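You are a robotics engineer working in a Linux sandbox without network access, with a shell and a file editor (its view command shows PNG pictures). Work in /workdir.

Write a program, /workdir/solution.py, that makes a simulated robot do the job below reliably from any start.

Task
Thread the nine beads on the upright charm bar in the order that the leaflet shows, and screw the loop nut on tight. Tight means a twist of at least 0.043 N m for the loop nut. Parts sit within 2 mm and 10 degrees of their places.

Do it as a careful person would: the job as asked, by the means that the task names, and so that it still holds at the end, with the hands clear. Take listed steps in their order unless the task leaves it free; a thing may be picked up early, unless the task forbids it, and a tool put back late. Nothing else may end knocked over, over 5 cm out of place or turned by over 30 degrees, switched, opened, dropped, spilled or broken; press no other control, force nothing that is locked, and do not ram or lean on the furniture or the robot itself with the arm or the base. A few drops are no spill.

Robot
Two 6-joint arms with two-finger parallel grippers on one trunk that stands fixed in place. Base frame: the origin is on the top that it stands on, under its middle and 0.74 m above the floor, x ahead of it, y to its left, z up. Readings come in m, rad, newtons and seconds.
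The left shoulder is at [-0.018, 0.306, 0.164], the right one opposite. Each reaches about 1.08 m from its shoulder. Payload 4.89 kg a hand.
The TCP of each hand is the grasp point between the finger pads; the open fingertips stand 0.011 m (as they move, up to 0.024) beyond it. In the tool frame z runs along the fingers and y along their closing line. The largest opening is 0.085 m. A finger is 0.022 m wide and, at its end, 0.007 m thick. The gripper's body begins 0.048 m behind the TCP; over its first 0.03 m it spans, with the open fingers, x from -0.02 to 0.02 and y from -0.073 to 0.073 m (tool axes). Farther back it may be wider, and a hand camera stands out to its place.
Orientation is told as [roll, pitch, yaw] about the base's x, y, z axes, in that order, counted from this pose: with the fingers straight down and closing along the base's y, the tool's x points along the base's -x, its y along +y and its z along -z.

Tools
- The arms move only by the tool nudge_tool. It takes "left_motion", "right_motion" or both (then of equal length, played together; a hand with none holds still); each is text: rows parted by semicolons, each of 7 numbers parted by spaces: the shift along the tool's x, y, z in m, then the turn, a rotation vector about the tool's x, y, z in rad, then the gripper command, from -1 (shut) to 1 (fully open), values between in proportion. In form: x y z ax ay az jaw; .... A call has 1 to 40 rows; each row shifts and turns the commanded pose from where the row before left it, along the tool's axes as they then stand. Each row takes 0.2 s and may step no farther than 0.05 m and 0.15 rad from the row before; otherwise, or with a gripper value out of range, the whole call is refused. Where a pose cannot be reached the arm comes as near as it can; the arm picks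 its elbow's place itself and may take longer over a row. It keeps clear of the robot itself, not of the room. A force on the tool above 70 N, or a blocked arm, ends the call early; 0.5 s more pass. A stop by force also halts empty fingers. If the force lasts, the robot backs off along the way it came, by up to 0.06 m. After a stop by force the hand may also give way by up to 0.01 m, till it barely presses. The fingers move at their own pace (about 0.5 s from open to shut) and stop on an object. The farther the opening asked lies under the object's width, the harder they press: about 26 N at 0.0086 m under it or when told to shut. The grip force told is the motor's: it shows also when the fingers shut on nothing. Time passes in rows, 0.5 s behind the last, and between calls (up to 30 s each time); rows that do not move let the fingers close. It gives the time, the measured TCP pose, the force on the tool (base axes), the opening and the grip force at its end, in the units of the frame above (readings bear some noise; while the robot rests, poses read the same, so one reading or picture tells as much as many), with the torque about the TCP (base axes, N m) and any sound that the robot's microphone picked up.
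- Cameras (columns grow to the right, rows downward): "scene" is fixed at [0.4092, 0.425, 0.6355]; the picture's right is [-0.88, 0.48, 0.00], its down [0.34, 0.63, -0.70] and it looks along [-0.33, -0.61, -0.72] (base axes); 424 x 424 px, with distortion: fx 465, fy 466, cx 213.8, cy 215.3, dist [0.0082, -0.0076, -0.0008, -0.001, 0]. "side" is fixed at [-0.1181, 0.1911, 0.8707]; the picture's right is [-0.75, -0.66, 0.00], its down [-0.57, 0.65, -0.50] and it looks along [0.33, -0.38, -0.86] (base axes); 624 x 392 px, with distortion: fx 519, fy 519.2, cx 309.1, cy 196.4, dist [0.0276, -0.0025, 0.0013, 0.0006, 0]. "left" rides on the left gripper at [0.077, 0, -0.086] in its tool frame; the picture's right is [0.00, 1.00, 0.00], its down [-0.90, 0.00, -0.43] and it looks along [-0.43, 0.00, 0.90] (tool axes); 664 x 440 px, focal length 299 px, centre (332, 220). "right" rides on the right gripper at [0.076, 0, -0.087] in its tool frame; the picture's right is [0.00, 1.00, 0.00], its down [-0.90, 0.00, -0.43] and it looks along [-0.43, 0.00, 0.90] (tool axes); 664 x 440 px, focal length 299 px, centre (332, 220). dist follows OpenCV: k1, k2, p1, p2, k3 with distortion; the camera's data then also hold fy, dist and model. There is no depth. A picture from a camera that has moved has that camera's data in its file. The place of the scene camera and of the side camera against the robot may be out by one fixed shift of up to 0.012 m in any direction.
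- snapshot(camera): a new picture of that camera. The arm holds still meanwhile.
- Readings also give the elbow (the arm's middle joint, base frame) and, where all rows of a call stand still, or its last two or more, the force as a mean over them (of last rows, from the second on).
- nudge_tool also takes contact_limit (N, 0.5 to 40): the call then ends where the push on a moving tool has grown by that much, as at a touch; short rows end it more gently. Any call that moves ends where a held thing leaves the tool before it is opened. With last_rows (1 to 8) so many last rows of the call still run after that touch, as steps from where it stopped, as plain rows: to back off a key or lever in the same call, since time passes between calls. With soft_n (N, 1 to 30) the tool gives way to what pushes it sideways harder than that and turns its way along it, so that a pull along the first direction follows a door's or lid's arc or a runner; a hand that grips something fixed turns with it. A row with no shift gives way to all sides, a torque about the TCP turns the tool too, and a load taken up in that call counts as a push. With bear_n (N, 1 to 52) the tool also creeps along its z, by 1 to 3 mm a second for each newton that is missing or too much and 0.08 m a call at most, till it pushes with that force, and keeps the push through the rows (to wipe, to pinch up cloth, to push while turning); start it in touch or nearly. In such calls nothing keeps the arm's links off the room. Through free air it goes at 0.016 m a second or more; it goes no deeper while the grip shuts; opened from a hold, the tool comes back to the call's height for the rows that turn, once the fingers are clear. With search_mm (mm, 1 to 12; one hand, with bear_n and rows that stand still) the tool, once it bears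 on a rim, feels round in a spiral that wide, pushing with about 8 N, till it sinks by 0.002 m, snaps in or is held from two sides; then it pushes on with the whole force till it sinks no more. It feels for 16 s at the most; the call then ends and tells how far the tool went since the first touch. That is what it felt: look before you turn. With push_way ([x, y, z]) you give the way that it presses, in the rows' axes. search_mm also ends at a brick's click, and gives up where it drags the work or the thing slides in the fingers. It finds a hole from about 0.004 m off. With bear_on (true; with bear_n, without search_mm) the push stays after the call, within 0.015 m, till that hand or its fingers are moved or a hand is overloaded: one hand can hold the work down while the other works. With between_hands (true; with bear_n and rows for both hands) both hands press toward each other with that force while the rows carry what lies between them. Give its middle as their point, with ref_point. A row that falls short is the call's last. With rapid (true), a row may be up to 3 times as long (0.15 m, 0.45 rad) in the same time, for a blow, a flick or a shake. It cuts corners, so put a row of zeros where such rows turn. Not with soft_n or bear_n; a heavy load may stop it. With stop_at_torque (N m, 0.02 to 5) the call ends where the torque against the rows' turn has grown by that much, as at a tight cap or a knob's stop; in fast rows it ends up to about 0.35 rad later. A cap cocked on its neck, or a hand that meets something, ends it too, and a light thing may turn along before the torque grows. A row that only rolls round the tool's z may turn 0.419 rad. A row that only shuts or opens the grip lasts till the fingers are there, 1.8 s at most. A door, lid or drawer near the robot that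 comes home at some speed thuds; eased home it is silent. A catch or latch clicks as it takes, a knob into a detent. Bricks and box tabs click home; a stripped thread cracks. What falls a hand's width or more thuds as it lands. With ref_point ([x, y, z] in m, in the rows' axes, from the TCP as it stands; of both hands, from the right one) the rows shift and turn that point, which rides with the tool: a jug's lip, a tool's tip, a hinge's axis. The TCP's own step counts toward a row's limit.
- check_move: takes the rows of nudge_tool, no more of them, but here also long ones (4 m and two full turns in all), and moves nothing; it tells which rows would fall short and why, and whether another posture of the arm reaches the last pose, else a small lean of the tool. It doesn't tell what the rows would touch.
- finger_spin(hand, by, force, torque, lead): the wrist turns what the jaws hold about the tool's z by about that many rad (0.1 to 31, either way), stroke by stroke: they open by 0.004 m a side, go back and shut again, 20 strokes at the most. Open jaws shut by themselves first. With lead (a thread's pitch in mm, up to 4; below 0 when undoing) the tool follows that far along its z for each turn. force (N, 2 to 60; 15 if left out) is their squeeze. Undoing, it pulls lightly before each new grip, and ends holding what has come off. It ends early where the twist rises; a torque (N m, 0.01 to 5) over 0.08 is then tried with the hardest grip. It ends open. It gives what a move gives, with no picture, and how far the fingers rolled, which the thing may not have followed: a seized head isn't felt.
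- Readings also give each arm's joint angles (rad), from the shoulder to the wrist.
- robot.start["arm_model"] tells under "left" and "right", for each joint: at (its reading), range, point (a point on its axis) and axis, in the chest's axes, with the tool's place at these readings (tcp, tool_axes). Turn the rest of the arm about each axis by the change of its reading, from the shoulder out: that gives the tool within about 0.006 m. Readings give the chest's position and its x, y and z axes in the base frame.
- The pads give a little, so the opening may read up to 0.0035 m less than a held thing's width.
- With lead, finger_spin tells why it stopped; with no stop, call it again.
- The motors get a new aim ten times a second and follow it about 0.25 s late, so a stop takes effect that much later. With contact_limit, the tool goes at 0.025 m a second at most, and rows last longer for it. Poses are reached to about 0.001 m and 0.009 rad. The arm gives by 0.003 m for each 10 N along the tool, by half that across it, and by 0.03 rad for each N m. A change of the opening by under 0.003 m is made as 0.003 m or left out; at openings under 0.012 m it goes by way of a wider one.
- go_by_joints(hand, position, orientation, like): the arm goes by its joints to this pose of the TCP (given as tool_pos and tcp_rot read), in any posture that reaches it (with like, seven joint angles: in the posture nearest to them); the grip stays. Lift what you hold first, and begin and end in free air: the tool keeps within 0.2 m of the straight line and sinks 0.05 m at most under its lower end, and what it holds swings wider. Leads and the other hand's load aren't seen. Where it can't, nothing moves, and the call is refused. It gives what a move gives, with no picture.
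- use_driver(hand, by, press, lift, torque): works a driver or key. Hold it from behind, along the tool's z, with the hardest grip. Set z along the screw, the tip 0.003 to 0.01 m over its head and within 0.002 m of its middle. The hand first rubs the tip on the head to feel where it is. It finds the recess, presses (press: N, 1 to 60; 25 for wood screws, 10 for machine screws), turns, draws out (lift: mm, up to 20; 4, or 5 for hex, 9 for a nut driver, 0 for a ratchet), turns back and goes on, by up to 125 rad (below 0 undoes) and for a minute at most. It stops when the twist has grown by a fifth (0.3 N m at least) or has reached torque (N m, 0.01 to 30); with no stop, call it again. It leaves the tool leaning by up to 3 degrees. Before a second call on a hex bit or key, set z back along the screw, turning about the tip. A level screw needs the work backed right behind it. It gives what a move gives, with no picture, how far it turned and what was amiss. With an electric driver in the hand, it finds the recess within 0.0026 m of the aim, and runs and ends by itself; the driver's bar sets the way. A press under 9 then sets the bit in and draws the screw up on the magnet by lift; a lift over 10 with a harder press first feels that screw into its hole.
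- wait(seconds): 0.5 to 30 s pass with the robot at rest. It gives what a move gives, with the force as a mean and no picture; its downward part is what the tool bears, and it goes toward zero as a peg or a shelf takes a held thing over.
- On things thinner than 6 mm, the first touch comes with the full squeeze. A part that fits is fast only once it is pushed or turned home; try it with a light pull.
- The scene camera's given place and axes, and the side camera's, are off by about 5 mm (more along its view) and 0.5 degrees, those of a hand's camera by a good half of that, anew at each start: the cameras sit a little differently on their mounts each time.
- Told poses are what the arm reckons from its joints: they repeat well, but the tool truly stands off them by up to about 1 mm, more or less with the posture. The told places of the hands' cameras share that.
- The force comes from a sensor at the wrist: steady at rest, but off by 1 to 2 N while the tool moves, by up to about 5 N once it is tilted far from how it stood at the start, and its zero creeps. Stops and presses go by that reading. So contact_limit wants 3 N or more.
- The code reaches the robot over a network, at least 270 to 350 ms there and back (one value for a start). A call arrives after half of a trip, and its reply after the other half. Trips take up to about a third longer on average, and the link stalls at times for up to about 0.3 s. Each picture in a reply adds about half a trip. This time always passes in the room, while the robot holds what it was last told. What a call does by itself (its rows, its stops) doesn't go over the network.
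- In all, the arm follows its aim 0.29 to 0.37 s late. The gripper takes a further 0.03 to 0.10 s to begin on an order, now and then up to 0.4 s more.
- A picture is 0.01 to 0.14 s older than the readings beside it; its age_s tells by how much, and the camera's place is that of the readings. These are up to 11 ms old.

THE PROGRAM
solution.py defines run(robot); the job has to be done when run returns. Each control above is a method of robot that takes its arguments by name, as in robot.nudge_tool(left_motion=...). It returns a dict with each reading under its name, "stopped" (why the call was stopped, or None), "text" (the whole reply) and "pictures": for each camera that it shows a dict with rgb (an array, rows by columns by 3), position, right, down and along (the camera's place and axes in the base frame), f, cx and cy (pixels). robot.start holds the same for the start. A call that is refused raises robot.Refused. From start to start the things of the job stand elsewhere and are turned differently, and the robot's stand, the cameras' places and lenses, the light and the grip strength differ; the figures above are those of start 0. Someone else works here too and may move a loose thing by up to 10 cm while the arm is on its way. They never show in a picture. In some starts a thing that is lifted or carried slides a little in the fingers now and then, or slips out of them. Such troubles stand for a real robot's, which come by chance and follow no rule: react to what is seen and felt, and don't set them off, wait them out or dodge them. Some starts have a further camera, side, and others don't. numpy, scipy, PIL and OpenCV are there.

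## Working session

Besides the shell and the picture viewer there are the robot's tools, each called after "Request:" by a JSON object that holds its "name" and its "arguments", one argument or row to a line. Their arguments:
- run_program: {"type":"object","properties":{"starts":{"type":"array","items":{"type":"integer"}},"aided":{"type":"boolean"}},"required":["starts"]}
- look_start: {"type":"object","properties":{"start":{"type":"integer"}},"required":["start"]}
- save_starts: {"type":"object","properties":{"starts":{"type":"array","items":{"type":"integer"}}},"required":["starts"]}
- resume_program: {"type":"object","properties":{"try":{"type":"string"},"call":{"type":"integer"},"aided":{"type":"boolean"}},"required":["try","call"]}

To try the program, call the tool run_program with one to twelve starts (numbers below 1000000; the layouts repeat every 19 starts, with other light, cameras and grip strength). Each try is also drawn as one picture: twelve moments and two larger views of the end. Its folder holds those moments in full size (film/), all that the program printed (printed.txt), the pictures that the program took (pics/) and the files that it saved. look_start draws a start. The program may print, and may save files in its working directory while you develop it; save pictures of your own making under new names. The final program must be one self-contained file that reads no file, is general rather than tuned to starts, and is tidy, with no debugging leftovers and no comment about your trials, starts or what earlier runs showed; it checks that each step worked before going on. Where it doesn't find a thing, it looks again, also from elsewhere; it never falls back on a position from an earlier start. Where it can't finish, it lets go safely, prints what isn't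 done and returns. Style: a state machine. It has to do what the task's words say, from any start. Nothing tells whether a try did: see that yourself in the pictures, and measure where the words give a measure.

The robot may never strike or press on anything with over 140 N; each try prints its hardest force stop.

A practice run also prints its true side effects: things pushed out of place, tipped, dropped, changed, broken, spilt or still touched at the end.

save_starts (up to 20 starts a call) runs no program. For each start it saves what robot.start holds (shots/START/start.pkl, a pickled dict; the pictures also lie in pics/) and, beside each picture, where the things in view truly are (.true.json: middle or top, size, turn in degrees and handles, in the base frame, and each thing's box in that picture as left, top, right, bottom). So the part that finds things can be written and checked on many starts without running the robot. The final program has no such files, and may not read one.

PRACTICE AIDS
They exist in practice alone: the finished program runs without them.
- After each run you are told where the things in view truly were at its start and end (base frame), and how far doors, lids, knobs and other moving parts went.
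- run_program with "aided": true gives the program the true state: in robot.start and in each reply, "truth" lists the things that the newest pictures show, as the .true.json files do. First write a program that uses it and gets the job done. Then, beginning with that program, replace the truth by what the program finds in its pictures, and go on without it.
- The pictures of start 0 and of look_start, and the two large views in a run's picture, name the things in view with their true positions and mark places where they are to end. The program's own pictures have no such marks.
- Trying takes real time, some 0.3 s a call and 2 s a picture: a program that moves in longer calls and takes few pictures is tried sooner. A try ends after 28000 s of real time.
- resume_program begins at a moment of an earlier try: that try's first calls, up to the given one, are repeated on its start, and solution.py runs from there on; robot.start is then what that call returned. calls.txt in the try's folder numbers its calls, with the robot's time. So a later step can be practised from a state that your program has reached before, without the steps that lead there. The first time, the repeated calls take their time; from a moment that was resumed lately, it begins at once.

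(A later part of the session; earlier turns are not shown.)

```bash
cd /workdir; cat src/a_head.py src/b_leaflet.py src/c_parts.py
```

```text
"""Thread the beads on the charm bar in the leaflet's order and screw the loop nut on."""

from dataclasses import dataclass
from enum import Enum, auto
from functools import cached_property
from typing import NamedTuple

import cv2
import numpy as np
from scipy import ndimage, optimize
from scipy.spatial.transform import Rotation

UP = np.array([0.0, 0.0, 1.0])
FINGERS_DOWN = np.diag([-1.0, 1.0, -1.0])

# The gripper, in its tool frame (m).
FULL_OPENING = 0.085
PAD_HALF_WIDTH, PAD_THICKNESS, OPEN_PAD_END = 0.0097, 0.0083, 0.0102
FINGER_PLAY, SQUEEZE = 0.013, 0.01  # the opening over a part's width on the way down, and under it to hold

# The kit (m): diameter and height of each kind of part.
SIZES = {
    "silver": (0.016, 0.008), "gold": (0.017, 0.008), "black": (0.015, 0.013),
    "ivory": (0.015, 0.013), "teal": (0.017, 0.012), "purple": (0.017, 0.012),
    "red": (0.022, 0.016), "nut": (0.014, 0.026),
}
TRAY_FLOOR, TRAY_RIM = 0.004, 0.009


def about_z(angle):
    return Rotation.from_euler("z", angle).as_matrix()


def fingertip_reach(opening):
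    """How far the fingertips stand beyond the TCP."""
    return float(np.interp(opening, [0.0, 0.016, 0.036, 0.06, 0.085], [0.0243, 0.024, 0.0225, 0.0183, 0.011]))


def ring(radius, count=48):
    """A level circle about the origin."""
    angles = np.linspace(0, 2 * np.pi, count, endpoint=False)
    return radius * np.column_stack([np.cos(angles), np.sin(angles), np.zeros(count)])


def grid(reach, step):
    """A level square of points about the origin."""
    span = np.arange(-reach, reach + step / 2, step)
    return np.stack(np.meshgrid(span, span, [0.0]), -1).reshape(-1, 3)


def sample(image, pixels):
    """The image's values at pixel positions (..., 2), interpolated."""
    flat = np.asarray(pixels, np.float32).reshape(-1, 2)
    rows = -(-len(flat) // 1024)
    padded = np.resize(flat, (rows, 1024, 2))
    values = cv2.remap(image, padded, None, cv2.INTER_LINEAR, borderMode=cv2.BORDER_REPLICATE)
    return values.reshape(-1, *image.shape[2:])[:len(flat)].reshape(np.shape(pixels)[:-1] + image.shape[2:])


def blur(image, sigma):
    return cv2.GaussianBlur(image, (0, 0), sigma)


# --------------------------------------------------------------------------- the hand's camera

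@dataclass
class Frame:
    """A place and three axes (the matrix's columns)."""
    origin: np.ndarray
    axes: np.ndarray

    def __matmul__(self, inner):
        return Frame(self.origin + self.axes @ inner.origin, self.axes @ inner.axes)

    def inverse(self):
        return Frame(-self.axes.T @ self.origin, self.axes.T)

    def raised(self, lift):
        return Frame(self.origin + lift * UP, self.axes)

    def to_outer(self, points):
        return np.asarray(points) @ self.axes.T + self.origin

    def to_inner(self, points):
        return (np.asarray(points) - self.origin) @ self.axes


def told_camera(picture):
    axes = np.column_stack([picture["right"], picture["down"], picture["along"]])
    return Frame(np.array(picture["position"], float), Rotation.from_matrix(axes).as_matrix())


def told_tool(readings, hand):
    axes = Rotation.from_euler("xyz", readings[hand + "_tcp_rot"]).as_matrix() @ FINGERS_DOWN
    return Frame(np.array(readings[hand + "_tool_pos"], float), axes)


class View:
    """A picture of the hand's camera, with the poses of the tool and of the camera."""

    def __init__(self, picture, tool, mount, opening):
        self.rgb = np.asarray(picture["rgb"], np.float32)
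        self.grey = self.rgb.mean(axis=2)
        self.focal = float(picture["f"])
        self.centre = np.array([picture["cx"], picture["cy"]], float) - 0.5
        self.tool, self.camera, self.opening = tool, tool @ mount, opening

    def project(self, points, camera=None):
        local = (camera or self.camera).to_inner(points)
        return local[..., :2] / np.maximum(local[..., 2:], 1e-3) * self.focal + self.centre

    def ray(self, pixel):
        return self.camera.axes @ np.append((np.asarray(pixel) - self.centre) / self.focal, 1.0)

    def at_height(self, pixel, z):
        ray = self.ray(pixel)
        return self.camera.origin + ray * (z - self.camera.origin[2]) / ray[2]

    @cached_property
    def smooth_log(self):
        return np.log(blur(self.rgb, 0.7) + 12)

    @cached_property
    def clear_mask(self):
        """Mask of the pixels that the gripper does not cover."""
        mask = np.ones(self.grey.shape, np.uint8)
        inner, end = self.opening / 2 - 0.0015, fingertip_reach(self.opening) + 0.002
        for side in (-1, 1):
            corners = [(x, side * y, z) for x in (-0.013, 0.013)
                       for y, z in ((inner, end), (inner + 0.013, end), (inner + 0.035, -0.03), (0.08, -0.05),
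                                    (inner, -0.05))]
            outline = cv2.convexHull(self.project(self.tool.to_outer(corners)).round().astype(np.int32))
            cv2.fillConvexPoly(mask, outline, 0)
        mask[-35:] = mask[:2] = mask[:, :2] = mask[:, -2:] = 0
        return mask.astype(np.float32)


def pad_edges():
    """Points on the outline of the open finger pads, each with a step along its edge and a point inside."""
    half, end = PAD_HALF_WIDTH, OPEN_PAD_END
    points, steps, insides = [], [], []
    for side in (-1, 1):
        inner, outer = side * FULL_OPENING / 2, side * (FULL_OPENING / 2 + PAD_THICKNESS)
        outline = np.array([(half, outer, end - 0.012), (half, outer, end), (half, inner, end),
                            (-half, inner, end), (-half, inner, end - 0.033)])
        for first, last in zip(outline, outline[1:]):
            for share in np.linspace(0.2, 0.8, 12):
                points.append(first + share * (last - first))
                steps.append(0.01 * (last - first))
                insides.append((0.0, inner + side * 0.002, end - 0.012))
    return np.array(points), np.array(steps), np.array(insides)


def calibrate_mount(views, mount):
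    """The camera's true seat on the gripper, from where the open finger pads show. None if they don't."""
    project = views[0].project
    points, steps, insides = pad_edges()
    pixels = project(points, mount)
    normals = (project(points + steps, mount) - pixels)[:, ::-1] * [1, -1]
    normals *= np.sign(((pixels - project(insides, mount)) * normals).sum(1, keepdims=True))
    normals /= np.linalg.norm(normals, axis=1, keepdims=True)
    images = [blur((view.grey / 255) ** 2.2, 0.7) for view in views]

    def seat(change):
        return mount @ Frame(change[:3], Rotation.from_rotvec(change[3:]).as_matrix())

    def contrast(image, places):
        outside, inside = sample(image, places + normals), sample(image, places - normals)
        return (outside - inside) / (image.mean() + outside)

    span = np.arange(-0.011, 0.0111, 0.0005)
    shifts = np.stack(np.meshgrid(span, span, span[::2]), -1).reshape(-1, 1, 3)
    places = project(points - shifts @ mount.axes.T, mount)
    scores = sum(np.clip(contrast(image, places), -0.1, 0.2).mean(1) for image in images)
    change = np.append(shifts[scores.argmax(), 0], np.zeros(3))

    for reach in (3.0, 1.5):
        offsets = np.linspace(-reach, reach, 31)
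        start = project(points, seat(change))
        places = start + offsets[:, None, None] * normals
        rises = np.array([sample(i, places + 0.7 * normals) - sample(i, places - 0.7 * normals) for i in images])
        edges = offsets[rises.argmax(1)]
        usable = np.abs(edges) < reach

        def misfit(trial):
            return (((project(points, seat(trial)) - start) * normals).sum(1) - edges)[usable]

        def cost(trial):
            errors = misfit(trial)
            return np.append(0.5 * np.sign(errors) * np.sqrt(np.log1p((errors / 0.5) ** 2)), trial[3:] / 0.002)

        change = optimize.least_squares(cost, change, x_scale=0.001).x
    agreeing = (np.abs(misfit(change)) < 0.7).sum() / usable.size
    return seat(change) if agreeing > 0.55 else None
# --------------------------------------------------------------------------- the leaflet

LEAFLET_SLOPE = np.radians(60)
LEAFLET_HALF_WIDTH = 0.21
COLUMN_LINES = -0.2005 + 0.0802 * np.arange(6)
ROW_LINES = 0.0135 + 0.0873 * np.arange(4)
HUES = {"red": 357, "gold": 42, "green": 115, "teal": 180, "purple": 265}


def on_leaflet(poses, across, up):
    """Points of the sheet in the base frame. A pose is x, y and yaw of the middle of its lower edge."""
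    x, y, yaw = np.moveaxis(np.asarray(poses)[..., None], -2, 0)
    ahead = np.asarray(up) * np.cos(LEAFLET_SLOPE)
    return np.stack(np.broadcast_arrays(x + ahead * np.cos(yaw) + across * np.sin(yaw),
                                        y + ahead * np.sin(yaw) - across * np.cos(yaw),
                                        np.asarray(up) * np.sin(LEAFLET_SLOPE)), -1)


def find_leaflet(view):
    """The pose at which the ruled grid of the leaflet matches the picture's thin dark lines, or None."""
    shade = np.log(view.grey + 12)
    lines = []
    for axis, (across, up) in enumerate((np.meshgrid(np.linspace(-0.19, 0.19, 12), ROW_LINES),
                                         np.meshgrid(COLUMN_LINES, np.linspace(0.11, 0.24, 7)))):
        smooth = ndimage.gaussian_filter(shade, np.roll([0.8, 2.5], axis))
        ridge = np.minimum(np.roll(smooth, 3, axis), np.roll(smooth, -3, axis)) - smooth
        lines.append((np.clip(ridge / 0.05, 0, 1) * view.clear_mask, across.ravel(), up.ravel()))

    def match(poses, slack):
        return sum(sample(cv2.dilate(ridge, np.ones((slack, slack), np.uint8)),
                          view.project(on_leaflet(poses, across, up))).mean(-1) for ridge, across, up in lines) / 2

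    def lattice(*spans):
        return np.stack(np.meshgrid(*spans), -1).reshape(-1, 3)

    spots = lattice(np.arange(0.32, 0.6, 0.006), np.arange(-0.42, 0.2, 0.006), [0.0])
    yaws = np.arange(-0.42, 0.43, 0.03)
    poses = np.concatenate([spots + [0, 0, yaw] for yaw in yaws])
    scores = np.concatenate([match(spots + [0, 0, yaw], 7) for yaw in yaws])
    nearby = lattice(*[np.linspace(-1, 1, 7)] * 3) * [0.006, 0.006, 0.024]
    poses = np.concatenate([pose + nearby for pose in poses[np.argsort(-scores)[:20]]])
    poses = poses[match(poses, 3).argmax()] + nearby / 2
    pose = poses[match(poses, 1).argmax()]
    return pose if match(pose, 3) > 0.6 else None


def colour_name(colour):
    """The name of a colour that is given against a neutral ground of brightness one."""
    hue, saturation, value = cv2.cvtColor(np.float32([[colour]]), cv2.COLOR_RGB2HSV)[0, 0]
    if saturation > 0.36:
        return min(HUES, key=lambda name: abs((hue - HUES[name] + 180) % 360 - 180))
    return "black" if value < 0.5 else "pale"


def read_order(view, pose):
    """The beads of steps 2 to 10, from the picture of the part in each step's corner. None if one is hidden."""
    order = []
    across, up = (span.ravel() for span in np.meshgrid(np.linspace(-0.004, 0.004, 7), np.linspace(-0.003, 0.001, 5)))
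    for cell in range(1, 10):
        right, top = COLUMN_LINES[cell % 5 + 1], ROW_LINES[3 - cell // 5]
        icon = view.project(on_leaflet(pose, right - 0.011 + across, top - 0.009 + up))
        paper = view.project(on_leaflet(pose, right - 0.012 + across, top - 0.035 + up))
        if sample(view.clear_mask, icon).mean() < 0.9:
            return None
        colour = np.median(sample(view.rgb, icon), 0) / np.median(sample(view.rgb, paper), 0)
        name = colour_name(colour)
        order.append(name if name != "pale" else "silver" if colour[2] > 0.96 * colour[0] else "ivory")
    return order
# --------------------------------------------------------------------------- the parts

LOOP_RADIUS, LOOP_HEIGHT, LOOP_WIRE = 0.0054, 0.006, 0.0018
RIBS = 16


def colour_of(kind):
    return "pale" if kind in ("silver", "ivory", "nut") else kind


def outline_of(view, points, count=48):
    """Pixels round the silhouette of a convex body, and their outward normals."""
    pixels = view.project(points)
    normals = ring(1.0, count)[:, :2]
    return pixels[(pixels @ normals.T).argmax(0)], normals


@dataclass
class Fit:
    """Where a part's model sits best in a picture. A score under one means that it isn't there."""
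    pose: Frame
    score: float
    hollow: float = 0.0


def bead_cues(view, kind, pose, shifts):
    """For each shift of a bead's model: how strong its outline is in the picture, and how dark its bore."""
    diameter, height = SIZES[kind]
    face = ring(diameter / 2 - 0.0007) + UP * height / 2
    waist = ring(diameter / 2) + UP * height / 4
    body = face if kind == "silver" else np.vstack([face, waist, -waist, -face])
    places, normals = outline_of(view, pose.to_outer(body))
    bore, land = (view.project(pose.to_outer(ring(radius, 12) + UP * height / 2)) for radius in (0.0016, 0.0042))
    moves = (view.project(pose.origin + shifts) - view.project(pose.origin))[:, None]
    image = view.smooth_log
    clear = sample(view.clear_mask, places + moves) > 0.99
    steps = sample(image, places + moves + normals) - sample(image, places + moves - normals)
    edges = (np.sqrt(np.linalg.norm(steps, axis=-1) + 0.02) * clear).sum(1) / np.maximum(clear.sum(1), 12)
    hollow = sample(image, land + moves).mean((1, 2)) - sample(image, bore + moves).mean((1, 2))
    return edges, hollow


def fit_bead(view, kind, pose, shifts):
    edges, hollow = bead_cues(view, kind, pose, shifts)
    best = (edges + 0.3 * hollow).argmax()
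    return Fit(Frame(pose.origin + shifts[best], pose.axes), edges[best] / 0.42, hollow[best])


def bead_pattern(view, kind, middles):
    """The normalised shading of a bead's middle strip, for each place where its middle may be."""
    diameter, height = SIZES[kind]
    across = np.cross(middles[0] - view.camera.origin, view.tool.axes[:, 1])
    axes = [across / np.linalg.norm(across) * (0.34 * diameter + 0.25 * height), view.tool.axes[:, 1] * diameter / 2]
    strip = np.array([(u, v) for u in np.linspace(-1, 1, 41) for v in np.linspace(-0.6, 0.6, 15) if u * u + v * v < 1])
    shade = sample(view.smooth_log, view.project(middles[:, None] + strip @ axes)).mean(-1)
    return (shade - shade.mean(1, keepdims=True)) / (shade.std(1, keepdims=True) + 1e-6)


def fit_held_bead(view, kind, pose, shifts, pattern):
    """Like fit_bead, but going by how the bead looked when it was taken: in the fingers its outline is faint."""
    edges, _ = bead_cues(view, kind, pose, shifts)
    best = (edges + 0.5 * (bead_pattern(view, kind, pose.origin + shifts) * pattern).mean(1)).argmax()
    return Fit(Frame(pose.origin + shifts[best], pose.axes), edges[best] / 0.42)


def fit_nut(view, pose, shifts):
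    """Slide and turn the nut's loop over the picture: its wire shows as streaks that run along it."""
    shade = np.log(view.grey + 12)
    slope = np.dstack([ndimage.gaussian_filter(shade, 0.7, order) for order in ((0, 1), (1, 0))])
    moves = (view.project(pose.origin + shifts) - view.project(pose.origin))[:, None, None]
    scale = view.focal / np.linalg.norm(pose.origin - view.camera.origin)
    fits = []
    for turn in np.radians(np.arange(-90, 90, 3)):
        turned = Frame(pose.origin, pose.axes @ about_z(turn))
        wire = view.project(turned.to_outer(ring(LOOP_RADIUS, 32)[:, [0, 2, 1]] + UP * LOOP_HEIGHT))
        along = np.roll(wire, -1, 0) - np.roll(wire, 1, 0)
        lengths = np.linalg.norm(along, axis=1) + 1e-9
        along /= lengths[:, None]
        across = along[:, ::-1] * [1, -1]
        slopes = sample(slope, wire + across * (np.linspace(-1, 1, 5) * LOOP_WIRE * scale)[:, None, None] + moves)
        streaks = np.sqrt(abs((slopes * across).sum(-1)) + 0.005) - np.sqrt(abs((slopes * along).sum(-1)) + 0.005)
        scores = streaks.mean(1) @ lengths / (4 * np.pi * LOOP_RADIUS * scale)
        fits.append(Fit(Frame(pose.origin + shifts[scores.argmax()], turned.axes), scores.max() / 0.05))
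    return max(fits, key=lambda fit: fit.score)


def fit_part(view, kind, pose, shifts):
    return fit_nut(view, pose, shifts) if kind == "nut" else fit_bead(view, kind, pose, shifts)


def face_colour(view, kind, pose):
    face = np.vstack([ring(0.0045), ring(0.0055)]) + UP * SIZES[kind][1] / 2
    return np.median(sample(view.rgb, view.project(pose.to_outer(face))), 0)


def standing(kind, place, floor=TRAY_FLOOR):
    return Frame(np.array([place[0], place[1], floor + SIZES[kind][1] / 2]), np.eye(3))


def identify(view, colour, place, table):
    """Which part stands upright near that place, and its pose. (None, None) for anything else."""
    kind = "silver" if colour == "pale" else colour
    if kind not in SIZES:
        return None, None
    fit = fit_bead(view, kind, standing(kind, place), grid(0.006, 0.0004))
    if kind == "silver" and fit.hollow > 0.4 and fit.score > 1.43:
        red, _, blue = face_colour(view, kind, fit.pose) / table
        rim = sample(view.smooth_log, view.project(fit.pose.to_outer(ring(0.0074, 128) + UP * 0.004))).mean(1)
        ribbing = abs(np.fft.rfft(rim)[RIBS]) / 64
        if np.log(blue / red) + min(ribbing, 0.06) < -0.035:
            kind, fit = "ivory", fit_bead(view, "ivory", standing("ivory", place), grid(0.006, 0.0004))
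    elif kind == "silver":
        fit = fit_nut(view, standing("nut", place), grid(0.004, 0.0005))
        return ("nut", fit.pose) if fit.score > 1 else (None, None)
    return (kind, fit.pose) if fit.hollow > 0.4 and fit.score > 1 else (None, None)


class Plan:
    """A view redrawn from straight above, at the height of a part's middle."""
    HEIGHT = 0.012

    def __init__(self, view, low, high, blockers=()):
        self.step = (view.camera.origin[2] - self.HEIGHT) / view.focal
        self.low, self.eye = np.array(low, float), view.camera.origin
        x, y = np.meshgrid(np.arange(low[0], high[0], self.step), np.arange(low[1], high[1], self.step))
        self.places = np.stack([x, y], -1)
        pixels = view.project(np.stack([x, y, np.full_like(x, self.HEIGHT)], -1))
        clear = view.clear_mask.copy()
        for corners in blockers:
            cv2.fillConvexPoly(clear, cv2.convexHull(view.project(corners).round().astype(np.int32)), 0.0)
        self.seen = sample(clear, pixels) > 0.99
        self.rgb = sample(blur(view.rgb, 0.6), pixels)
        self.commonest = np.median(self.rgb[self.seen] if self.seen.any() else self.rgb[0], 0)
        filled = np.where(self.seen[..., None], self.rgb, self.commonest).astype(np.uint8)
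        self.ground = blur(cv2.medianBlur(filled, int(0.024 / self.step) * 2 + 1).astype(np.float32), 2)
        self.relative = np.where(self.seen[..., None], (self.rgb + 6) / (self.ground + 6), 1).astype(np.float32)
        fine, coarse = (blur(np.log(self.rgb + 6), width / self.step) for width in (0.0008, 0.002))
        self.edges = np.linalg.norm(fine - coarse, axis=-1) * self.seen

    def at(self, image, places):
        return sample(image, (np.asarray(places)[..., :2] - self.low) / self.step)

    def shows(self, place):
        """Whether a part at that place would be in full view."""
        around = np.asarray(place)[:2] + ring(0.012, 8)[:, :2]
        inside = ((around > self.low) & (around < self.places[-1, -1])).all()
        return inside and self.at(self.seen.astype(np.float32), around).min() > 0.99

    @cached_property
    def blobs(self):
        """Round patches about as wide as a bead: the colour's name and the place of each, the clearest first."""
        hue, saturation, value = cv2.split(cv2.cvtColor(self.relative, cv2.COLOR_RGB2HSV))
        coloured = np.clip((saturation - 0.22) / 0.15, 0, 1) * np.clip((value - 0.35) / 0.15, 0, 1)
        evidence = {name: coloured * (abs((hue - angle + 180) % 360 - 180) < 24) for name, angle in HUES.items()}
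        evidence["black"] = np.clip((0.8 - value) / 0.25, 0, 1) * (1 - coloured)
        evidence["pale"] = np.clip((value - 1.05) / 0.3, 0, 1) * (1 - coloured)
        found = []
        for name, patch in evidence.items():
            sigma = (0.007 if name == "red" else 0.005) / self.step
            if name in HUES:
                patch = ndimage.grey_closing(patch, int(0.005 / self.step) * 2 + 1)
            xx, xy, yy = (ndimage.gaussian_filter(patch, sigma, order) for order in ((0, 2), (1, 1), (2, 0)))
            roundness = -((xx + yy) / 2 + np.hypot((xx - yy) / 2, xy)) * sigma ** 2
            peaks = (roundness == ndimage.maximum_filter(roundness, int(3 * sigma))) & (roundness > 0.1) & self.seen
            found += [(name, place, strength) for place, strength in zip(self.places[peaks], roundness[peaks])]
        kept = []
        for name, place, _ in sorted(found, key=lambda blob: (blob[0] not in HUES, -blob[2])):
            if all(np.linalg.norm(place - other) > 0.0135 for _, other in kept):
                kept.append((name, place))
        return kept

    def ground_at(self, place):
        """What a thing at that place stands on: the bluish "tray", the "table" or its like, or something "dark"."""
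        _, green, blue = self.at(self.ground, place) / self.commonest
        return "dark" if green < 0.65 else "tray" if blue > 1.015 * green else "table"

    def crowding(self, place, radius, grip):
        """How much is in the way of fingers that come down and shut round a part: other parts, or a tray's rim."""
        centre, turn, half = grip.centre(place), about_z(grip.yaw)[:2, :2], radius + FINGER_PLAY / 2
        others = [(other - centre) @ turn for _, other in self.blobs if np.linalg.norm(other - place) > 0.012]
        gaps = [np.linalg.norm(np.maximum(abs(other) - (0.011, half + 0.012), 0)) - 0.009 for other in others]
        swept = np.array([(x, side * y) for side in (-1, 1) for x in np.linspace(-0.01, 0.01, 11)
                          for y in np.linspace(radius, half + PAD_THICKNESS, 8)]) @ turn.T + centre
        swept = swept[np.linalg.norm(swept - place, axis=1) > 1.2 * radius + 0.003]
        parallax = (self.eye[2] - self.HEIGHT) / (self.eye[2] - TRAY_RIM)
        edges = self.at(self.edges, self.eye[:2] + (swept - self.eye[:2]) * parallax)
        clutter = np.clip((edges - 0.04) / 0.04, 0, 1).mean()
        return 2 * (1 - min(gaps + [0.008]) / 0.008) + min(10 * clutter, 1 + 2 * clutter)
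```

```bash
cd /workdir; cat src/d_bar.py src/e_hand.py
```

```text
# --------------------------------------------------------------------------- the bar

COLLAR_TOP, TIP_HEIGHT = 0.071, 0.175
GLINT_HEIGHT = 0.1693  # where the line of sight to the glint on the thread crosses the bar's axis


def occupied_bands(points, step):
    """How widely points spread over bands along the two axes: least where their edges are square to them."""
    return sum(np.sqrt(np.bincount(((row - row.min()) / (2 * step)).astype(int))).sum() for row in points.T)


def find_vice(plan):
    """The frame of the green vice, with x across its jaws, or None."""
    hue, saturation, _ = cv2.split(cv2.cvtColor((plan.rgb / plan.commonest).astype(np.float32), cv2.COLOR_RGB2HSV))
    green = (abs(hue - 128) < 30) & (saturation > 0.11) & plan.seen
    green = ndimage.binary_closing(ndimage.binary_opening(green), iterations=3)
    labels, count = ndimage.label(green)
    for label in np.argsort(-np.bincount(labels.ravel(), minlength=count + 1)[1:]) + 1:
        points = plan.places[labels == label]
        if len(points) * plan.step ** 2 < 0.0015:
            break
        turn = min((about_z(yaw) for yaw in np.radians(np.arange(-45, 45))),
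                   key=lambda axes: occupied_bands(points @ axes[:2, :2], plan.step))
        local = points @ turn[:2, :2]
        low, high = np.percentile(local, [1, 99], axis=0)
        if (high - low).max() < 0.13 and (high - low).min() > 0.045:
            return Frame(np.append(turn[:2, :2] @ (low + high) / 2, 0.0), turn)
    return None


def find_tip(view, guess, reach):
    """The bar's tip within reach of a guess, from the bright streak on its thread, or None."""
    glint = np.append(guess[:2], GLINT_HEIGHT)
    centre = view.project(glint)
    radius = reach * view.focal / np.linalg.norm(glint - view.camera.origin)
    light = (view.grey / 255) ** 2.2
    response = ndimage.gaussian_filter(light, (2.0, 1.1)) - ndimage.gaussian_filter(light, (3.5, 3.0))
    pixels = centre + grid(radius + 4, 0.2)[:, :2]
    values = sample(response, pixels)
    peak = np.where(np.linalg.norm(pixels - centre, axis=1) <= radius, values, -1).argmax()
    weights = np.maximum(values - 0.5 * values[peak], 0) * (np.linalg.norm(pixels - pixels[peak], axis=1) < 4)
    if values[peak] < 0.35 * np.median(light):
        return None
    return np.append(view.at_height(weights @ pixels / weights.sum(), GLINT_HEIGHT)[:2], TIP_HEIGHT)


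def facing_arc(view, place, half_angle, count):
    """Level unit vectors that fan out round the way from that place to the camera."""
    x, y, _ = view.camera.origin - place
    return np.array([about_z(np.arctan2(y, x) + turn)[:, 0] for turn in np.linspace(-half_angle, half_angle, count)])


def new_bead_shows(before, after, top):
    """Whether a bead's upper face has come to be at top: there is a new colour, or a new dark bore."""
    def change(*radii):
        arcs = np.vstack([radius * facing_arc(after, top, 2.0, 15) for radius in radii])
        old, new = (sample(view.smooth_log, view.project(top + grid(0.001, 0.0005)[:, None] + arcs))
                    for view in (before, after))
        return new - old

    face, bore = change(0.0055, 0.007), change(0.002, 0.003)
    return np.percentile(np.linalg.norm(face, axis=-1), 75) > 0.6 or (face - bore).mean((1, 2)).max() > 0.27


def stack_follows(before, after, tip):
    """Whether the top beads have gone along with the hand from one picture to the next, rather than stayed."""
    flank = 0.008 * facing_arc(before, tip, 0.5, 3)
    points = (tip + flank[:, None] - np.linspace(0.012, 0.05, 40)[:, None] * UP).reshape(-1, 3)
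    old = sample(before.smooth_log, before.project(points))
    along, stayed = (abs(sample(after.smooth_log, view.project(points)) - old).mean() for view in (before, after))
    return along < stayed
# --------------------------------------------------------------------------- moving a hand

ROW_SHIFT, ROW_TURN, ROWS_PER_CALL = 0.04, 0.14, 40
LOWEST_YAW = -4.0
TRAVEL_HEIGHT = 0.225  # of the TCP: the fingertips and what they hold pass over the bar
GRIPPER_BOXES = np.array([  # opposite corners in the tool frame: pads, linkages, body, plug, camera, wrist
    [(-0.012, -0.032, -0.012), (0.012, 0.032, 0.024)],
    [(-0.02, -0.068, -0.08), (0.02, 0.068, -0.012)],
    [(-0.04, -0.04, -0.16), (0.04, 0.04, -0.048)],
    [(-0.062, -0.02, -0.16), (0.0, 0.02, -0.07)],
    [(0.0, -0.03, -0.13), (0.105, 0.03, -0.07)],
    [(-0.055, -0.055, -0.3), (0.055, 0.055, -0.16)],
])


class Interrupted(Exception):
    """A move through free air did not get there."""


def tool_pose(place, yaw=0.0, lean=0.0, roll=0.0):
    """The tool with its fingers down, leant about their closing line and then yawed."""
    return Frame(np.array(place, float), Rotation.from_euler("xyz", [roll, lean, yaw]).as_matrix() @ FINGERS_DOWN)


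def angles_of(pose):
    """Yaw, lean and roll of a tool pose, with the yaw counted as the wrist turns."""
    roll, lean, yaw = Rotation.from_matrix(pose.axes @ FINGERS_DOWN).as_euler("xyz")
    return np.array([(yaw - LOWEST_YAW) % (2 * np.pi) + LOWEST_YAW, lean, roll])


def overhead(pose):
    return pose.raised(max(TRAVEL_HEIGHT - pose.origin[2], 0.0))


def path(poses, step=ROW_SHIFT):
    """The poses along the way through the given ones, a row apart."""
    way = [poses[0]]
    for leg in zip(poses, poses[1:]):
        first, last = (np.append(pose.origin, angles_of(pose)) for pose in leg)
        shift, turn = np.linalg.norm((last - first).reshape(2, 3), axis=1)
        rows = int(max(shift / step, turn / ROW_TURN / max(step / ROW_SHIFT, 1))) + 1
        way += [tool_pose(values[:3], *values[3:]) for values in np.linspace(first, last, rows + 1)[1:]]
    return way


def clearance(poses, points):
    """The least distance between the gripper, at any of these poses, and the points."""
    local = np.array([pose.to_inner(points) for pose in poses])[:, :, None]
    outside = np.maximum(np.maximum(GRIPPER_BOXES[:, 0] - local, local - GRIPPER_BOXES[:, 1]), 0)
    return np.linalg.norm(outside, axis=-1).min()


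class Hand:
    """One arm with its gripper and camera, moved by poses in the base frame."""

    def __init__(self, robot, side):
        self.robot, self.side = robot, side
        self.readings = robot.start
        self.opening = FULL_OPENING
        self.mount = self.told_mount = self.tool.inverse() @ told_camera(robot.start["pictures"][side])

    @property
    def tool(self):
        return told_tool(self.readings, self.side)

    @property
    def width(self):
        return self.readings[self.side + "_width"]

    def holds(self, kind):
        return self.opening < SIZES[kind][0] and -0.004 < self.width - SIZES[kind][0] < 0.002

    def motions(self, poses, step=ROW_SHIFT):
        """The arguments of the calls that take the tool through these poses."""
        way = path([self.tool, *poses], step)
        jaw = 2 * self.opening / FULL_OPENING - 1
        rows = []
        for here, there in zip(way, way[1:]):
            change = here.inverse() @ there
            values = (*change.origin, *Rotation.from_matrix(change.axes).as_rotvec(), jaw)
            rows.append(" ".join(f"{value:.6f}" for value in values))
        return [{self.side + "_motion": "; ".join(rows[first:first + ROWS_PER_CALL])}
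                for first in range(0, len(rows), ROWS_PER_CALL)]

    def move(self, *poses, step=ROW_SHIFT):
        for motion in self.motions(poses, step):
            self.readings = self.robot.nudge_tool(**motion)
            if self.readings["stopped"]:
                raise Interrupted(self.readings["stopped"])
        if np.linalg.norm(self.tool.origin - poses[-1].origin) > 0.01:
            raise Interrupted("the arm fell short of its aim")

    def travel(self, pose):
        """Go there by way of the height at which nothing stands in the way."""
        self.move(overhead(self.tool), overhead(pose), pose)

    def settle(self, pose):
        """Go there, and take out the error that a long move leaves."""
        for _ in range(4):
            self.move(pose)
            if np.linalg.norm((self.tool.origin - pose.origin)[:2]) < 0.0007:
                break

    def feel(self, pose, force=3.0, step=0.002):
        """Go there gently. True if a touch ended the move."""
        for motion in self.motions([pose], step):
            self.readings = self.robot.nudge_tool(**motion, contact_limit=force)
            if self.readings["stopped"]:
                return True
        return False

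    def can_reach(self, pose):
        motion = self.motions([overhead(self.tool), overhead(pose), pose], 2 * ROW_SHIFT)[0]
        return "short" not in self.robot.check_move(**motion)["text"]

    def set_opening(self, opening):
        self.opening = opening
        self.move(self.tool)

    def spin(self, **how):
        """Turn what the fingers hold, stroke by stroke. Gives how far they rolled and why they stopped."""
        self.readings = self.robot.finger_spin(hand=self.side, **how)
        self.opening = self.width
        return abs(self.readings.get("fingers rolled", 0.0)), self.readings["stopped"] or ""

    def look(self):
        picture = self.robot.snapshot(camera=self.side)["pictures"][self.side]
        return View(picture, told_camera(picture) @ self.told_mount.inverse(), self.mount, self.width)
```

```bash
cd /workdir; cat src/f_job.py
```

```text
# --------------------------------------------------------------------------- the job

BENCH = (0.04, -0.42), (0.48, 0.3)  # the part of the top that is searched
SURVEY_POSES = [tool_pose((0.31, y, 0.30), lean=0.3) for y in (-0.08, 0.03, -0.19)]
CLOSE_LOOK = 0.043  # how far the fingertips stay above the tray for a close look
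DEEPEST_ON_BAR = 0.065  # any deeper, and the bar's tip would meet the gripper's palm
AIM_OFFSETS = np.vstack([np.zeros((2, 3)), ring(0.002, 4), ring(0.0035, 8)])
THREAD_PITCH, NUT_TORQUE, LEAST_NUT_TURNS = 0.0007, 0.06, 3
NUT_WIND_UP = np.radians(6)  # how far the tight nut stands past the yaw at which its thread caught
SETBACKS_PER_STEP = 20


class Grip(NamedTuple):
    """How the fingers come at a part: turned, leant, or set aside along their width to clear a rim."""
    yaw: float
    lean: float
    aside: float

    def centre(self, place):
        return place + self.aside * about_z(self.yaw)[:2, 0]


GRIPS = [Grip(yaw, *way) for yaw in np.arange(-12, 7) * np.pi / 12
         for way in ((0, 0), (0, -0.006), (0, 0.006), (-0.15, 0), (0.15, 0), (-0.3, 0), (0.3, 0))]


class State(Enum):
    PARK = auto()
    CALIBRATE = auto()
    READ_LEAFLET = auto()
    FIND_BAR = auto()
    SURVEY = auto()
    APPROACH = auto()
    GRASP = auto()
    PUT_DOWN = auto()
    AIM = auto()
    THREAD_BEAD = auto()
    CHECK_BEAD = auto()
    START_NUT = auto()
    TIGHTEN = auto()
    WITHDRAW = auto()
    RECOVER = auto()
    GIVE_UP = auto()
    DONE = auto()


def box(reach_x, reach_y, top, step=0.012):
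    """Points all through an upright box that stands on the origin."""
    spans = [np.linspace(low, high, int((high - low) / step) + 2)
             for low, high in ((-reach_x, reach_x), (-reach_y, reach_y), (0.0, top))]
    return np.stack(np.meshgrid(*spans), -1).reshape(-1, 3)


def near(place, other, distance):
    return np.linalg.norm(np.asarray(place)[:2] - np.asarray(other)[:2]) < distance


class Job:
    """The state machine. Each state is the method of its name, and returns the state to go to."""

    def __init__(self, robot):
        self.robot = robot
        self.hand = Hand(robot, "left")
        self.setbacks = 0

        self.first_views = []
        self.leaflet = self.vice = self.table = None
        self.tip = self.upright_tip = None  # the bar rocks a little in the vice
        self.bodies = []  # point clouds of the bar, the vice and the leaflet
        self.scenery = []  # patches that lay off the bead trays from the start
        self.seen_close = []  # place and kind of what has been looked at closely
        self.vacated = []  # places from which a part was taken with the fingers straight down

        self.to_do = ["the beads", "nut"]
        self.stack_top = COLLAR_TOP
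        self.stack_view = None  # the bar as it looked before the present bead

        self.searches = self.misses = 0
        self.plan = self.place = self.grip = None
        self.failed_grips = []
        self.held = None  # the part's pose in the tool frame
        self.taken_at = self.pattern = None

    def run(self):
        state = State.PARK
        while state is not State.DONE:
            try:
                state = getattr(self, state.name.lower())()
            except (Interrupted, self.robot.Refused) as trouble:
                if state in (State.GIVE_UP, State.WITHDRAW):
                    break
                state = self.setback(str(trouble), State.RECOVER if self.stack_view else state)
        print("Not done: " + ", ".join(self.to_do) if self.to_do else "Done.")

    def setback(self, reason, then):
        print(f"Setback: {reason}.")
        self.setbacks += 1
        return then if self.setbacks <= SETBACKS_PER_STEP else State.GIVE_UP

    @property
    def wanted(self):
        return self.to_do[0]

    # ----------------------------------------------------------------------- getting to know the bench

    def park(self):
        """Swing the right arm round to the back, out of the left arm's way."""
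        right = Hand(self.robot, "right")
        right.readings = self.hand.readings
        pivot = np.array(self.robot.start["arm_model"]["right"]["point"][0][:2])
        x, y = right.tool.origin[:2] - pivot
        arc = np.linspace((np.arctan2(y, x), np.hypot(x, y), angles_of(right.tool)[0]), (-2.3, 0.5, -1.0), 8)
        right.move(*[tool_pose((*(pivot + about_z(bearing)[:2, 0] * radius), 0.42), yaw)
                     for bearing, radius, yaw in arc])
        self.hand.readings = right.readings
        self.hand.move(*[tool_pose((*pose.origin[:2], 0.38)) for pose in (self.hand.tool, SURVEY_POSES[0])])
        return State.CALIBRATE

    def calibrate(self):
        """Look the bench over, and learn from the open fingers in these pictures how the camera sits."""
        self.first_views = []
        for pose in SURVEY_POSES:
            self.hand.travel(pose.raised(0.005 * self.setbacks))
            self.first_views.append(self.hand.look())
        mount = calibrate_mount(self.first_views, self.hand.told_mount)
        if mount is None:
            return self.setback("the fingers don't show clearly", State.CALIBRATE)
        self.hand.mount = mount
        for view in self.first_views:
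            view.camera = view.tool @ mount
        return State.READ_LEAFLET

    def read_leaflet(self):
        """Read the order of the beads until two pictures agree on it."""
        orders = []
        for aside, height in ((0.0, 0.34), (0.0, 0.32), (0.06, 0.35), (-0.06, 0.35), (0.0, 0.3)):
            if self.leaflet is None:
                self.hand.travel(tool_pose((0.32, 2 * aside - 0.13, height), lean=-0.7))
            else:
                x, y, yaw = self.leaflet
                self.hand.travel(tool_pose(about_z(yaw) @ (-0.085, aside, height) + (x, y, 0), yaw, lean=-0.77))
            view = self.hand.look()
            pose = find_leaflet(view)
            if pose is not None:
                self.leaflet = pose
                order = read_order(view, pose)
                if order and order in orders:
                    print("The leaflet shows:", ", ".join(order))
                    self.to_do = order + ["nut"]
                    return State.FIND_BAR
                orders.append(order)
        self.leaflet = None
        return self.setback("the leaflet can't be read", State.READ_LEAFLET)

    def find_bar(self):
        plans = [Plan(view, *BENCH) for view in self.first_views]
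        self.vice = next(filter(None, map(find_vice, plans)), None)
        if self.vice is None:
            return self.setback("no vice in view", State.CALIBRATE)
        self.tip = self.vice.origin
        for reach in (0.012, 0.004):
            view = self.look_at_bar()
            self.tip = find_tip(view, self.tip, reach)
            if self.tip is None:
                return self.setback("the bar's tip doesn't show", State.CALIBRATE)
        across, up = np.meshgrid(np.linspace(-1, 1, 30) * LEAFLET_HALF_WIDTH, np.linspace(-0.005, 0.3, 20))
        self.bodies = [box(0.011, 0.011, TIP_HEIGHT) + self.tip * [1, 1, 0],
                       self.vice.to_outer(np.vstack([box(0.05, 0.038, 0.03), box(0.015, 0.032, 0.056)])),
                       on_leaflet(self.leaflet, across.ravel(), up.ravel())]
        self.table = plans[0].commonest
        self.scenery = [(colour, place) for plan in (Plan(view, *BENCH, self.bodies) for view in self.first_views)
                        for colour, place in plan.blobs if plan.ground_at(place) != "tray"]
        self.upright_tip, self.stack_view, self.setbacks = self.tip, view, 0
        return State.SURVEY

    def look_at_bar(self):
        self.hand.travel(tool_pose((*self.tip[:2], TRAVEL_HEIGHT)))
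        return self.hand.look()

    # ----------------------------------------------------------------------- fetching a part

    def doubt(self, place):
        """How much speaks against the patch at that place being the wanted part."""
        kinds = [kind for spot, kind in self.seen_close if near(spot, place, 0.01)]
        scenery = any(colour == colour_of(self.wanted) and near(spot, place, 0.012) for colour, spot in self.scenery)
        ground = {"tray": 0.0, "table": 0.25, "dark": np.inf}[self.plan.ground_at(place)]
        return sum(kind != self.wanted for kind in kinds) - 0.5 * (self.wanted in kinds) + scenery + ground

    def survey(self):
        """Choose the likeliest patch. Each round of fruitless looks lets more doubtful ones in."""
        rounds, viewpoint = divmod(self.searches, len(SURVEY_POSES))
        self.held, self.hand.opening = None, FULL_OPENING
        self.hand.travel(SURVEY_POSES[viewpoint])
        self.plan = Plan(self.hand.look(), *BENCH, self.bodies)
        places = [place for colour, place in self.plan.blobs
                  if colour == colour_of(self.wanted) and self.doubt(place) < rounds + 1]
        if not places:
            self.searches += 1
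            return self.setback(f"no {self.wanted} part in view", State.SURVEY)
        self.place, self.failed_grips = min(places, key=self.doubt), []
        return State.APPROACH

    def touching_down(self):
        """The tool with its open fingers round the wanted part and their tips on the tray."""
        yaw, lean, _ = self.grip
        middle = standing(self.wanted, self.grip.centre(self.place)).origin
        reach = fingertip_reach(SIZES[self.wanted][0] + FINGER_PLAY)
        height = TRAY_FLOOR + reach * np.cos(lean) + PAD_HALF_WIDTH * abs(np.sin(lean))
        along = tool_pose(middle, yaw, lean).axes[:, 2]
        return tool_pose(middle + along * (height - middle[2]) / along[2], yaw, lean)

    def can_come_down_to(self, pose):
        clear = clearance(path([overhead(pose), pose], 0.02), np.vstack(self.bodies)) > 0.006
        return clear and self.hand.can_reach(pose)

    def hover(self):
        """Take the grip that leaves the fingers most room, and hold them over the part. False if that can't be."""
        hand, present = self.hand, self.grip
        hand.opening = SIZES[self.wanted][0] + FINGER_PLAY

        def cost(grip):
            awkwardness = 0.2 * abs(grip.yaw) + 6 * abs(grip.lean) + 50 * abs(grip.aside)
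            habit = self.failed_grips.count(grip) - 0.3 * (grip == present)
            return self.plan.crowding(self.place, SIZES[self.wanted][0] / 2, grip) + awkwardness + habit

        for self.grip in sorted(GRIPS, key=cost):
            if self.can_come_down_to(self.touching_down()):
                pose = self.touching_down().raised(CLOSE_LOOK)
                if self.grip == present:
                    return True
                if self.plan.ground_at(self.place) == "tray":
                    hand.travel(pose)
                    return True
                hand.travel(overhead(pose))
                return not hand.feel(pose, force=6.0, step=0.005)
        return False

    def pass_over(self, seen, reason):
        self.seen_close.append((self.place, seen))
        return self.setback(reason, State.SURVEY)

    def approach(self):
        """Hover over the patch and make sure of what it is."""
        self.grip = None
        if not self.hover():
            return self.pass_over(None, f"no way to get at the {self.wanted} part")
        view = self.hand.look()
        self.plan = Plan(view, self.place - 0.08, self.place + 0.08, self.bodies)
        patches = [(colour, place) for colour, place in self.plan.blobs if near(place, self.place, 0.012)]
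        if not patches:
            return self.pass_over(None, f"the {self.wanted} part isn't where it was seen")
        kind, pose = identify(view, *patches[0], self.table)
        if kind != self.wanted:
            return self.pass_over(kind, f"that is {kind or 'nothing of the kit'}, not {self.wanted}")
        self.place = pose.origin[:2]
        return State.GRASP if self.hover() else self.pass_over(None, f"no room to take the {self.wanted} part")

    def grasp(self):
        """Feel for the floor beside the part, centre the fingers on it and shut them."""
        hand, kind = self.hand, self.wanted
        down = self.touching_down()
        hand.settle(down.raised(0.03))
        hand.feel(down.raised(-0.008))
        floor = TRAY_FLOOR + hand.tool.origin[2] - down.origin[2]
        if floor > TRAY_FLOOR + 0.0025:
            self.failed_grips.append(self.grip)
            return self.setback("the fingers came down on something", State.APPROACH)
        down = down.raised(floor - TRAY_FLOOR + (0.004 if kind == "nut" else 0.0018))
        hand.move(down)

        view = hand.look()
        fit = fit_part(view, kind, standing(kind, self.place, floor), grid(0.004, 0.0004))
        if fit.score < 1:
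            return self.setback(f"the {kind} part isn't between the fingers", State.SURVEY)
        if not near(fit.pose.origin, self.place, 0.001):
            hand.move(Frame(down.origin + np.append(fit.pose.origin[:2] - self.place, 0.0), down.axes))
        hand.set_opening(SIZES[kind][0] - SQUEEZE)
        if not hand.holds(kind):
            hand.set_opening(SIZES[kind][0] + FINGER_PLAY)
            hand.move(overhead(hand.tool))
            return self.setback(f"the fingers didn't close on the {kind} part", State.SURVEY)

        self.taken_at, self.pattern = hand.tool, bead_pattern(view, kind, fit.pose.origin[None])
        axes = fit.pose.axes if kind == "nut" else about_z(self.grip.yaw)
        self.held = hand.tool.inverse() @ Frame(fit.pose.origin, axes)
        self.held.origin[1] = 0.0
        self.seen_close = [(spot, seen) for spot, seen in self.seen_close if not near(spot, self.place, 0.012)]
        if not self.grip.lean and not self.grip.aside:
            self.vacated.insert(0, self.place)
        return State.PUT_DOWN if kind == "nut" and self.grip.lean else State.AIM

    def carrying(self, place, bottom, yaw=0.0):
        """The tool pose that holds the part upright over that place, with its underside at that height."""
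        middle = np.array([place[0], place[1], bottom + SIZES[self.wanted][1] / 2])
        return Frame(middle, about_z(yaw)) @ self.held.inverse()

    def set_down(self, pose):
        self.hand.travel(pose.raised(0.012))
        self.hand.feel(pose.raised(-0.008))
        self.hand.set_opening(SIZES[self.wanted][0] + FINGER_PLAY)
        self.held = None
        self.hand.move(overhead(self.hand.tool))

    def put_down(self):
        """Stand the part on a free spot of a tray, to take it afresh with the fingers straight down."""
        self.hand.travel(SURVEY_POSES[0])
        plan = Plan(self.hand.look(), *BENCH, self.bodies)
        for place in self.vacated:
            pose = self.carrying(place, TRAY_FLOOR)
            free = plan.shows(place) and not any(near(place, other, 0.035) for _, other in plan.blobs)
            if free and self.can_come_down_to(pose):
                self.set_down(pose)
                self.seen_close.append((place, self.wanted))
                return State.SURVEY
        self.set_down(self.taken_at)
        return self.setback("no better place to stand it", State.SURVEY)

    # ----------------------------------------------------------------------- at the bar

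    def aim(self):
        """From over the bar, see where its tip is and how the part sits in the fingers."""
        view = self.look_at_bar()
        if not self.hand.holds(self.wanted):
            return self.setback(f"the {self.wanted} part has slipped out", State.RECOVER)
        tip = find_tip(view, self.tip, 0.004)
        if tip is not None:
            self.tip = tip
        expected, closing = view.tool @ self.held, view.tool.axes[:, 1]
        across = np.cross(expected.origin - view.camera.origin, closing)
        shifts = np.outer(np.arange(-0.008, 0.008, 0.0002), across / np.linalg.norm(across))
        if self.wanted == "nut":
            fit = fit_nut(view, expected, shifts)
        else:
            fit = fit_held_bead(view, self.wanted, expected, shifts, self.pattern)
        slide = np.linalg.norm(fit.pose.origin - expected.origin)
        if slide > 0.0025:
            return self.setback(f"the {self.wanted} part has slid in the fingers", State.PUT_DOWN)
        axes = Rotation.from_matrix([expected.axes, fit.pose.axes]).mean().as_matrix()
        self.held = view.tool.inverse() @ Frame((fit.pose if slide > 0.001 else expected).origin, axes)
        return State.START_NUT if self.wanted == "nut" else State.THREAD_BEAD

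    def over_tip(self, depth, yaw=0.0):
        """The tool pose that holds the part that far down the bar. Repeated misses move the aim round the tip."""
        return self.carrying(self.tip + AIM_OFFSETS[self.misses % len(AIM_OFFSETS)], TIP_HEIGHT - depth, yaw)

    def lower_onto_tip(self, yaw=0.0):
        """Bring the part down gently, and tell how far under the tip it got."""
        self.hand.settle(self.over_tip(-0.015, yaw))
        self.hand.feel(self.over_tip(0.011, yaw))
        return self.over_tip(0.0, yaw).origin[2] - self.hand.tool.origin[2]

    def missed(self, reason):
        self.misses += 1
        return self.setback(reason, State.PUT_DOWN if self.hand.holds(self.wanted) else State.RECOVER)

    def thread_bead(self):
        hand, kind = self.hand, self.wanted
        if self.lower_onto_tip() < 0.009:
            return self.missed("the bead didn't go over the bar's tip")
        depth = min(DEEPEST_ON_BAR - 0.02 * abs(self.grip.lean), TIP_HEIGHT - self.stack_top + 0.003)
        hand.feel(self.over_tip(depth), force=4.0, step=0.005)
        hand.move(hand.tool.raised(0.0005))
        hand.set_opening(SIZES[kind][0] + 0.018)
        return State.CHECK_BEAD

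    def check_bead(self):
        kind, self.held = self.wanted, None
        view = self.look_at_bar()
        top = self.stack_top + SIZES[kind][1]
        if not new_bead_shows(self.stack_view, view, np.append(self.tip[:2], top)):
            return self.setback(f"the {kind} bead isn't on the bar", State.SURVEY)
        print(f"The {self.to_do.pop(0)} bead is on the bar.")
        self.stack_top, self.stack_view = top, view
        self.setbacks = self.searches = self.misses = 0
        return State.SURVEY

    def loop_yaw(self):
        """The loop is to stand like the pendant in the vice. Of the two such yaws, the one that suits the wrist."""
        pendant = np.arctan2(self.vice.axes[1, 1], self.vice.axes[0, 1]) - NUT_WIND_UP
        return min((pendant, pendant - np.pi), key=lambda yaw: abs(angles_of(self.carrying(self.tip, 0, yaw))[0]))

    def start_nut(self):
        """Set the nut on the thread, and try with a light pull whether it has caught."""
        hand = self.hand
        if self.lower_onto_tip(self.loop_yaw()) > 0.009:
            return self.missed("the nut met nothing")
        seated, before = hand.tool, hand.look()
        for lift in (0.005, 0.012):
            hand.move(seated.raised(lift), step=0.002)
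            if stack_follows(before, hand.look(), self.tip):
                hand.feel(seated.raised(-0.002))
                hand.move(Frame(hand.tool.origin + self.upright_tip - self.tip, hand.tool.axes))
                return State.TIGHTEN
        return self.missed("the nut hasn't caught the thread")

    def tighten(self):
        """Screw the nut down, centring the hand before each turn, until it withstands the torque from a fresh grip."""
        hand, self.held, turns = self.hand, None, 0.0
        hand.set_opening(SIZES["nut"][0] + 0.008)
        for _ in range(15):
            hand.settle(tool_pose(self.upright_tip + (0.027 - turns * THREAD_PITCH) * UP, angles_of(hand.tool)[0]))
            rolled, stopped = hand.spin(by=2 * np.pi, force=20, torque=NUT_TORQUE, lead=1000 * THREAD_PITCH)
            turns += rolled / (2 * np.pi)
            if hand.width < SIZES["nut"][0]:
                return self.setback("the nut has come off the bar", State.RECOVER)
            if "torque" in stopped and rolled < 1.0 and turns > LEAST_NUT_TURNS:
                print("The nut is tight.")
                self.to_do.pop(0)
                break
        return State.WITHDRAW

    def withdraw(self):
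        """Let go and rise clear of the work."""
        self.hand.set_opening(max(self.hand.width, SIZES["nut"][0] + 0.02))
        self.hand.move(overhead(self.hand.tool).raised(0.08))
        return State.DONE

    # ----------------------------------------------------------------------- when things go wrong

    def recover(self):
        """Rise clear, and go on from what the fingers still hold."""
        self.hand.move(overhead(self.hand.tool))
        if self.hand.holds(self.wanted) and self.held:
            return State.AIM
        return State.CHECK_BEAD if self.held and self.wanted != "nut" else State.SURVEY

    def give_up(self):
        if self.held and self.hand.holds(self.wanted):
            self.set_down(self.taken_at)
        return State.WITHDRAW


def run(robot):
    Job(robot).run()
```

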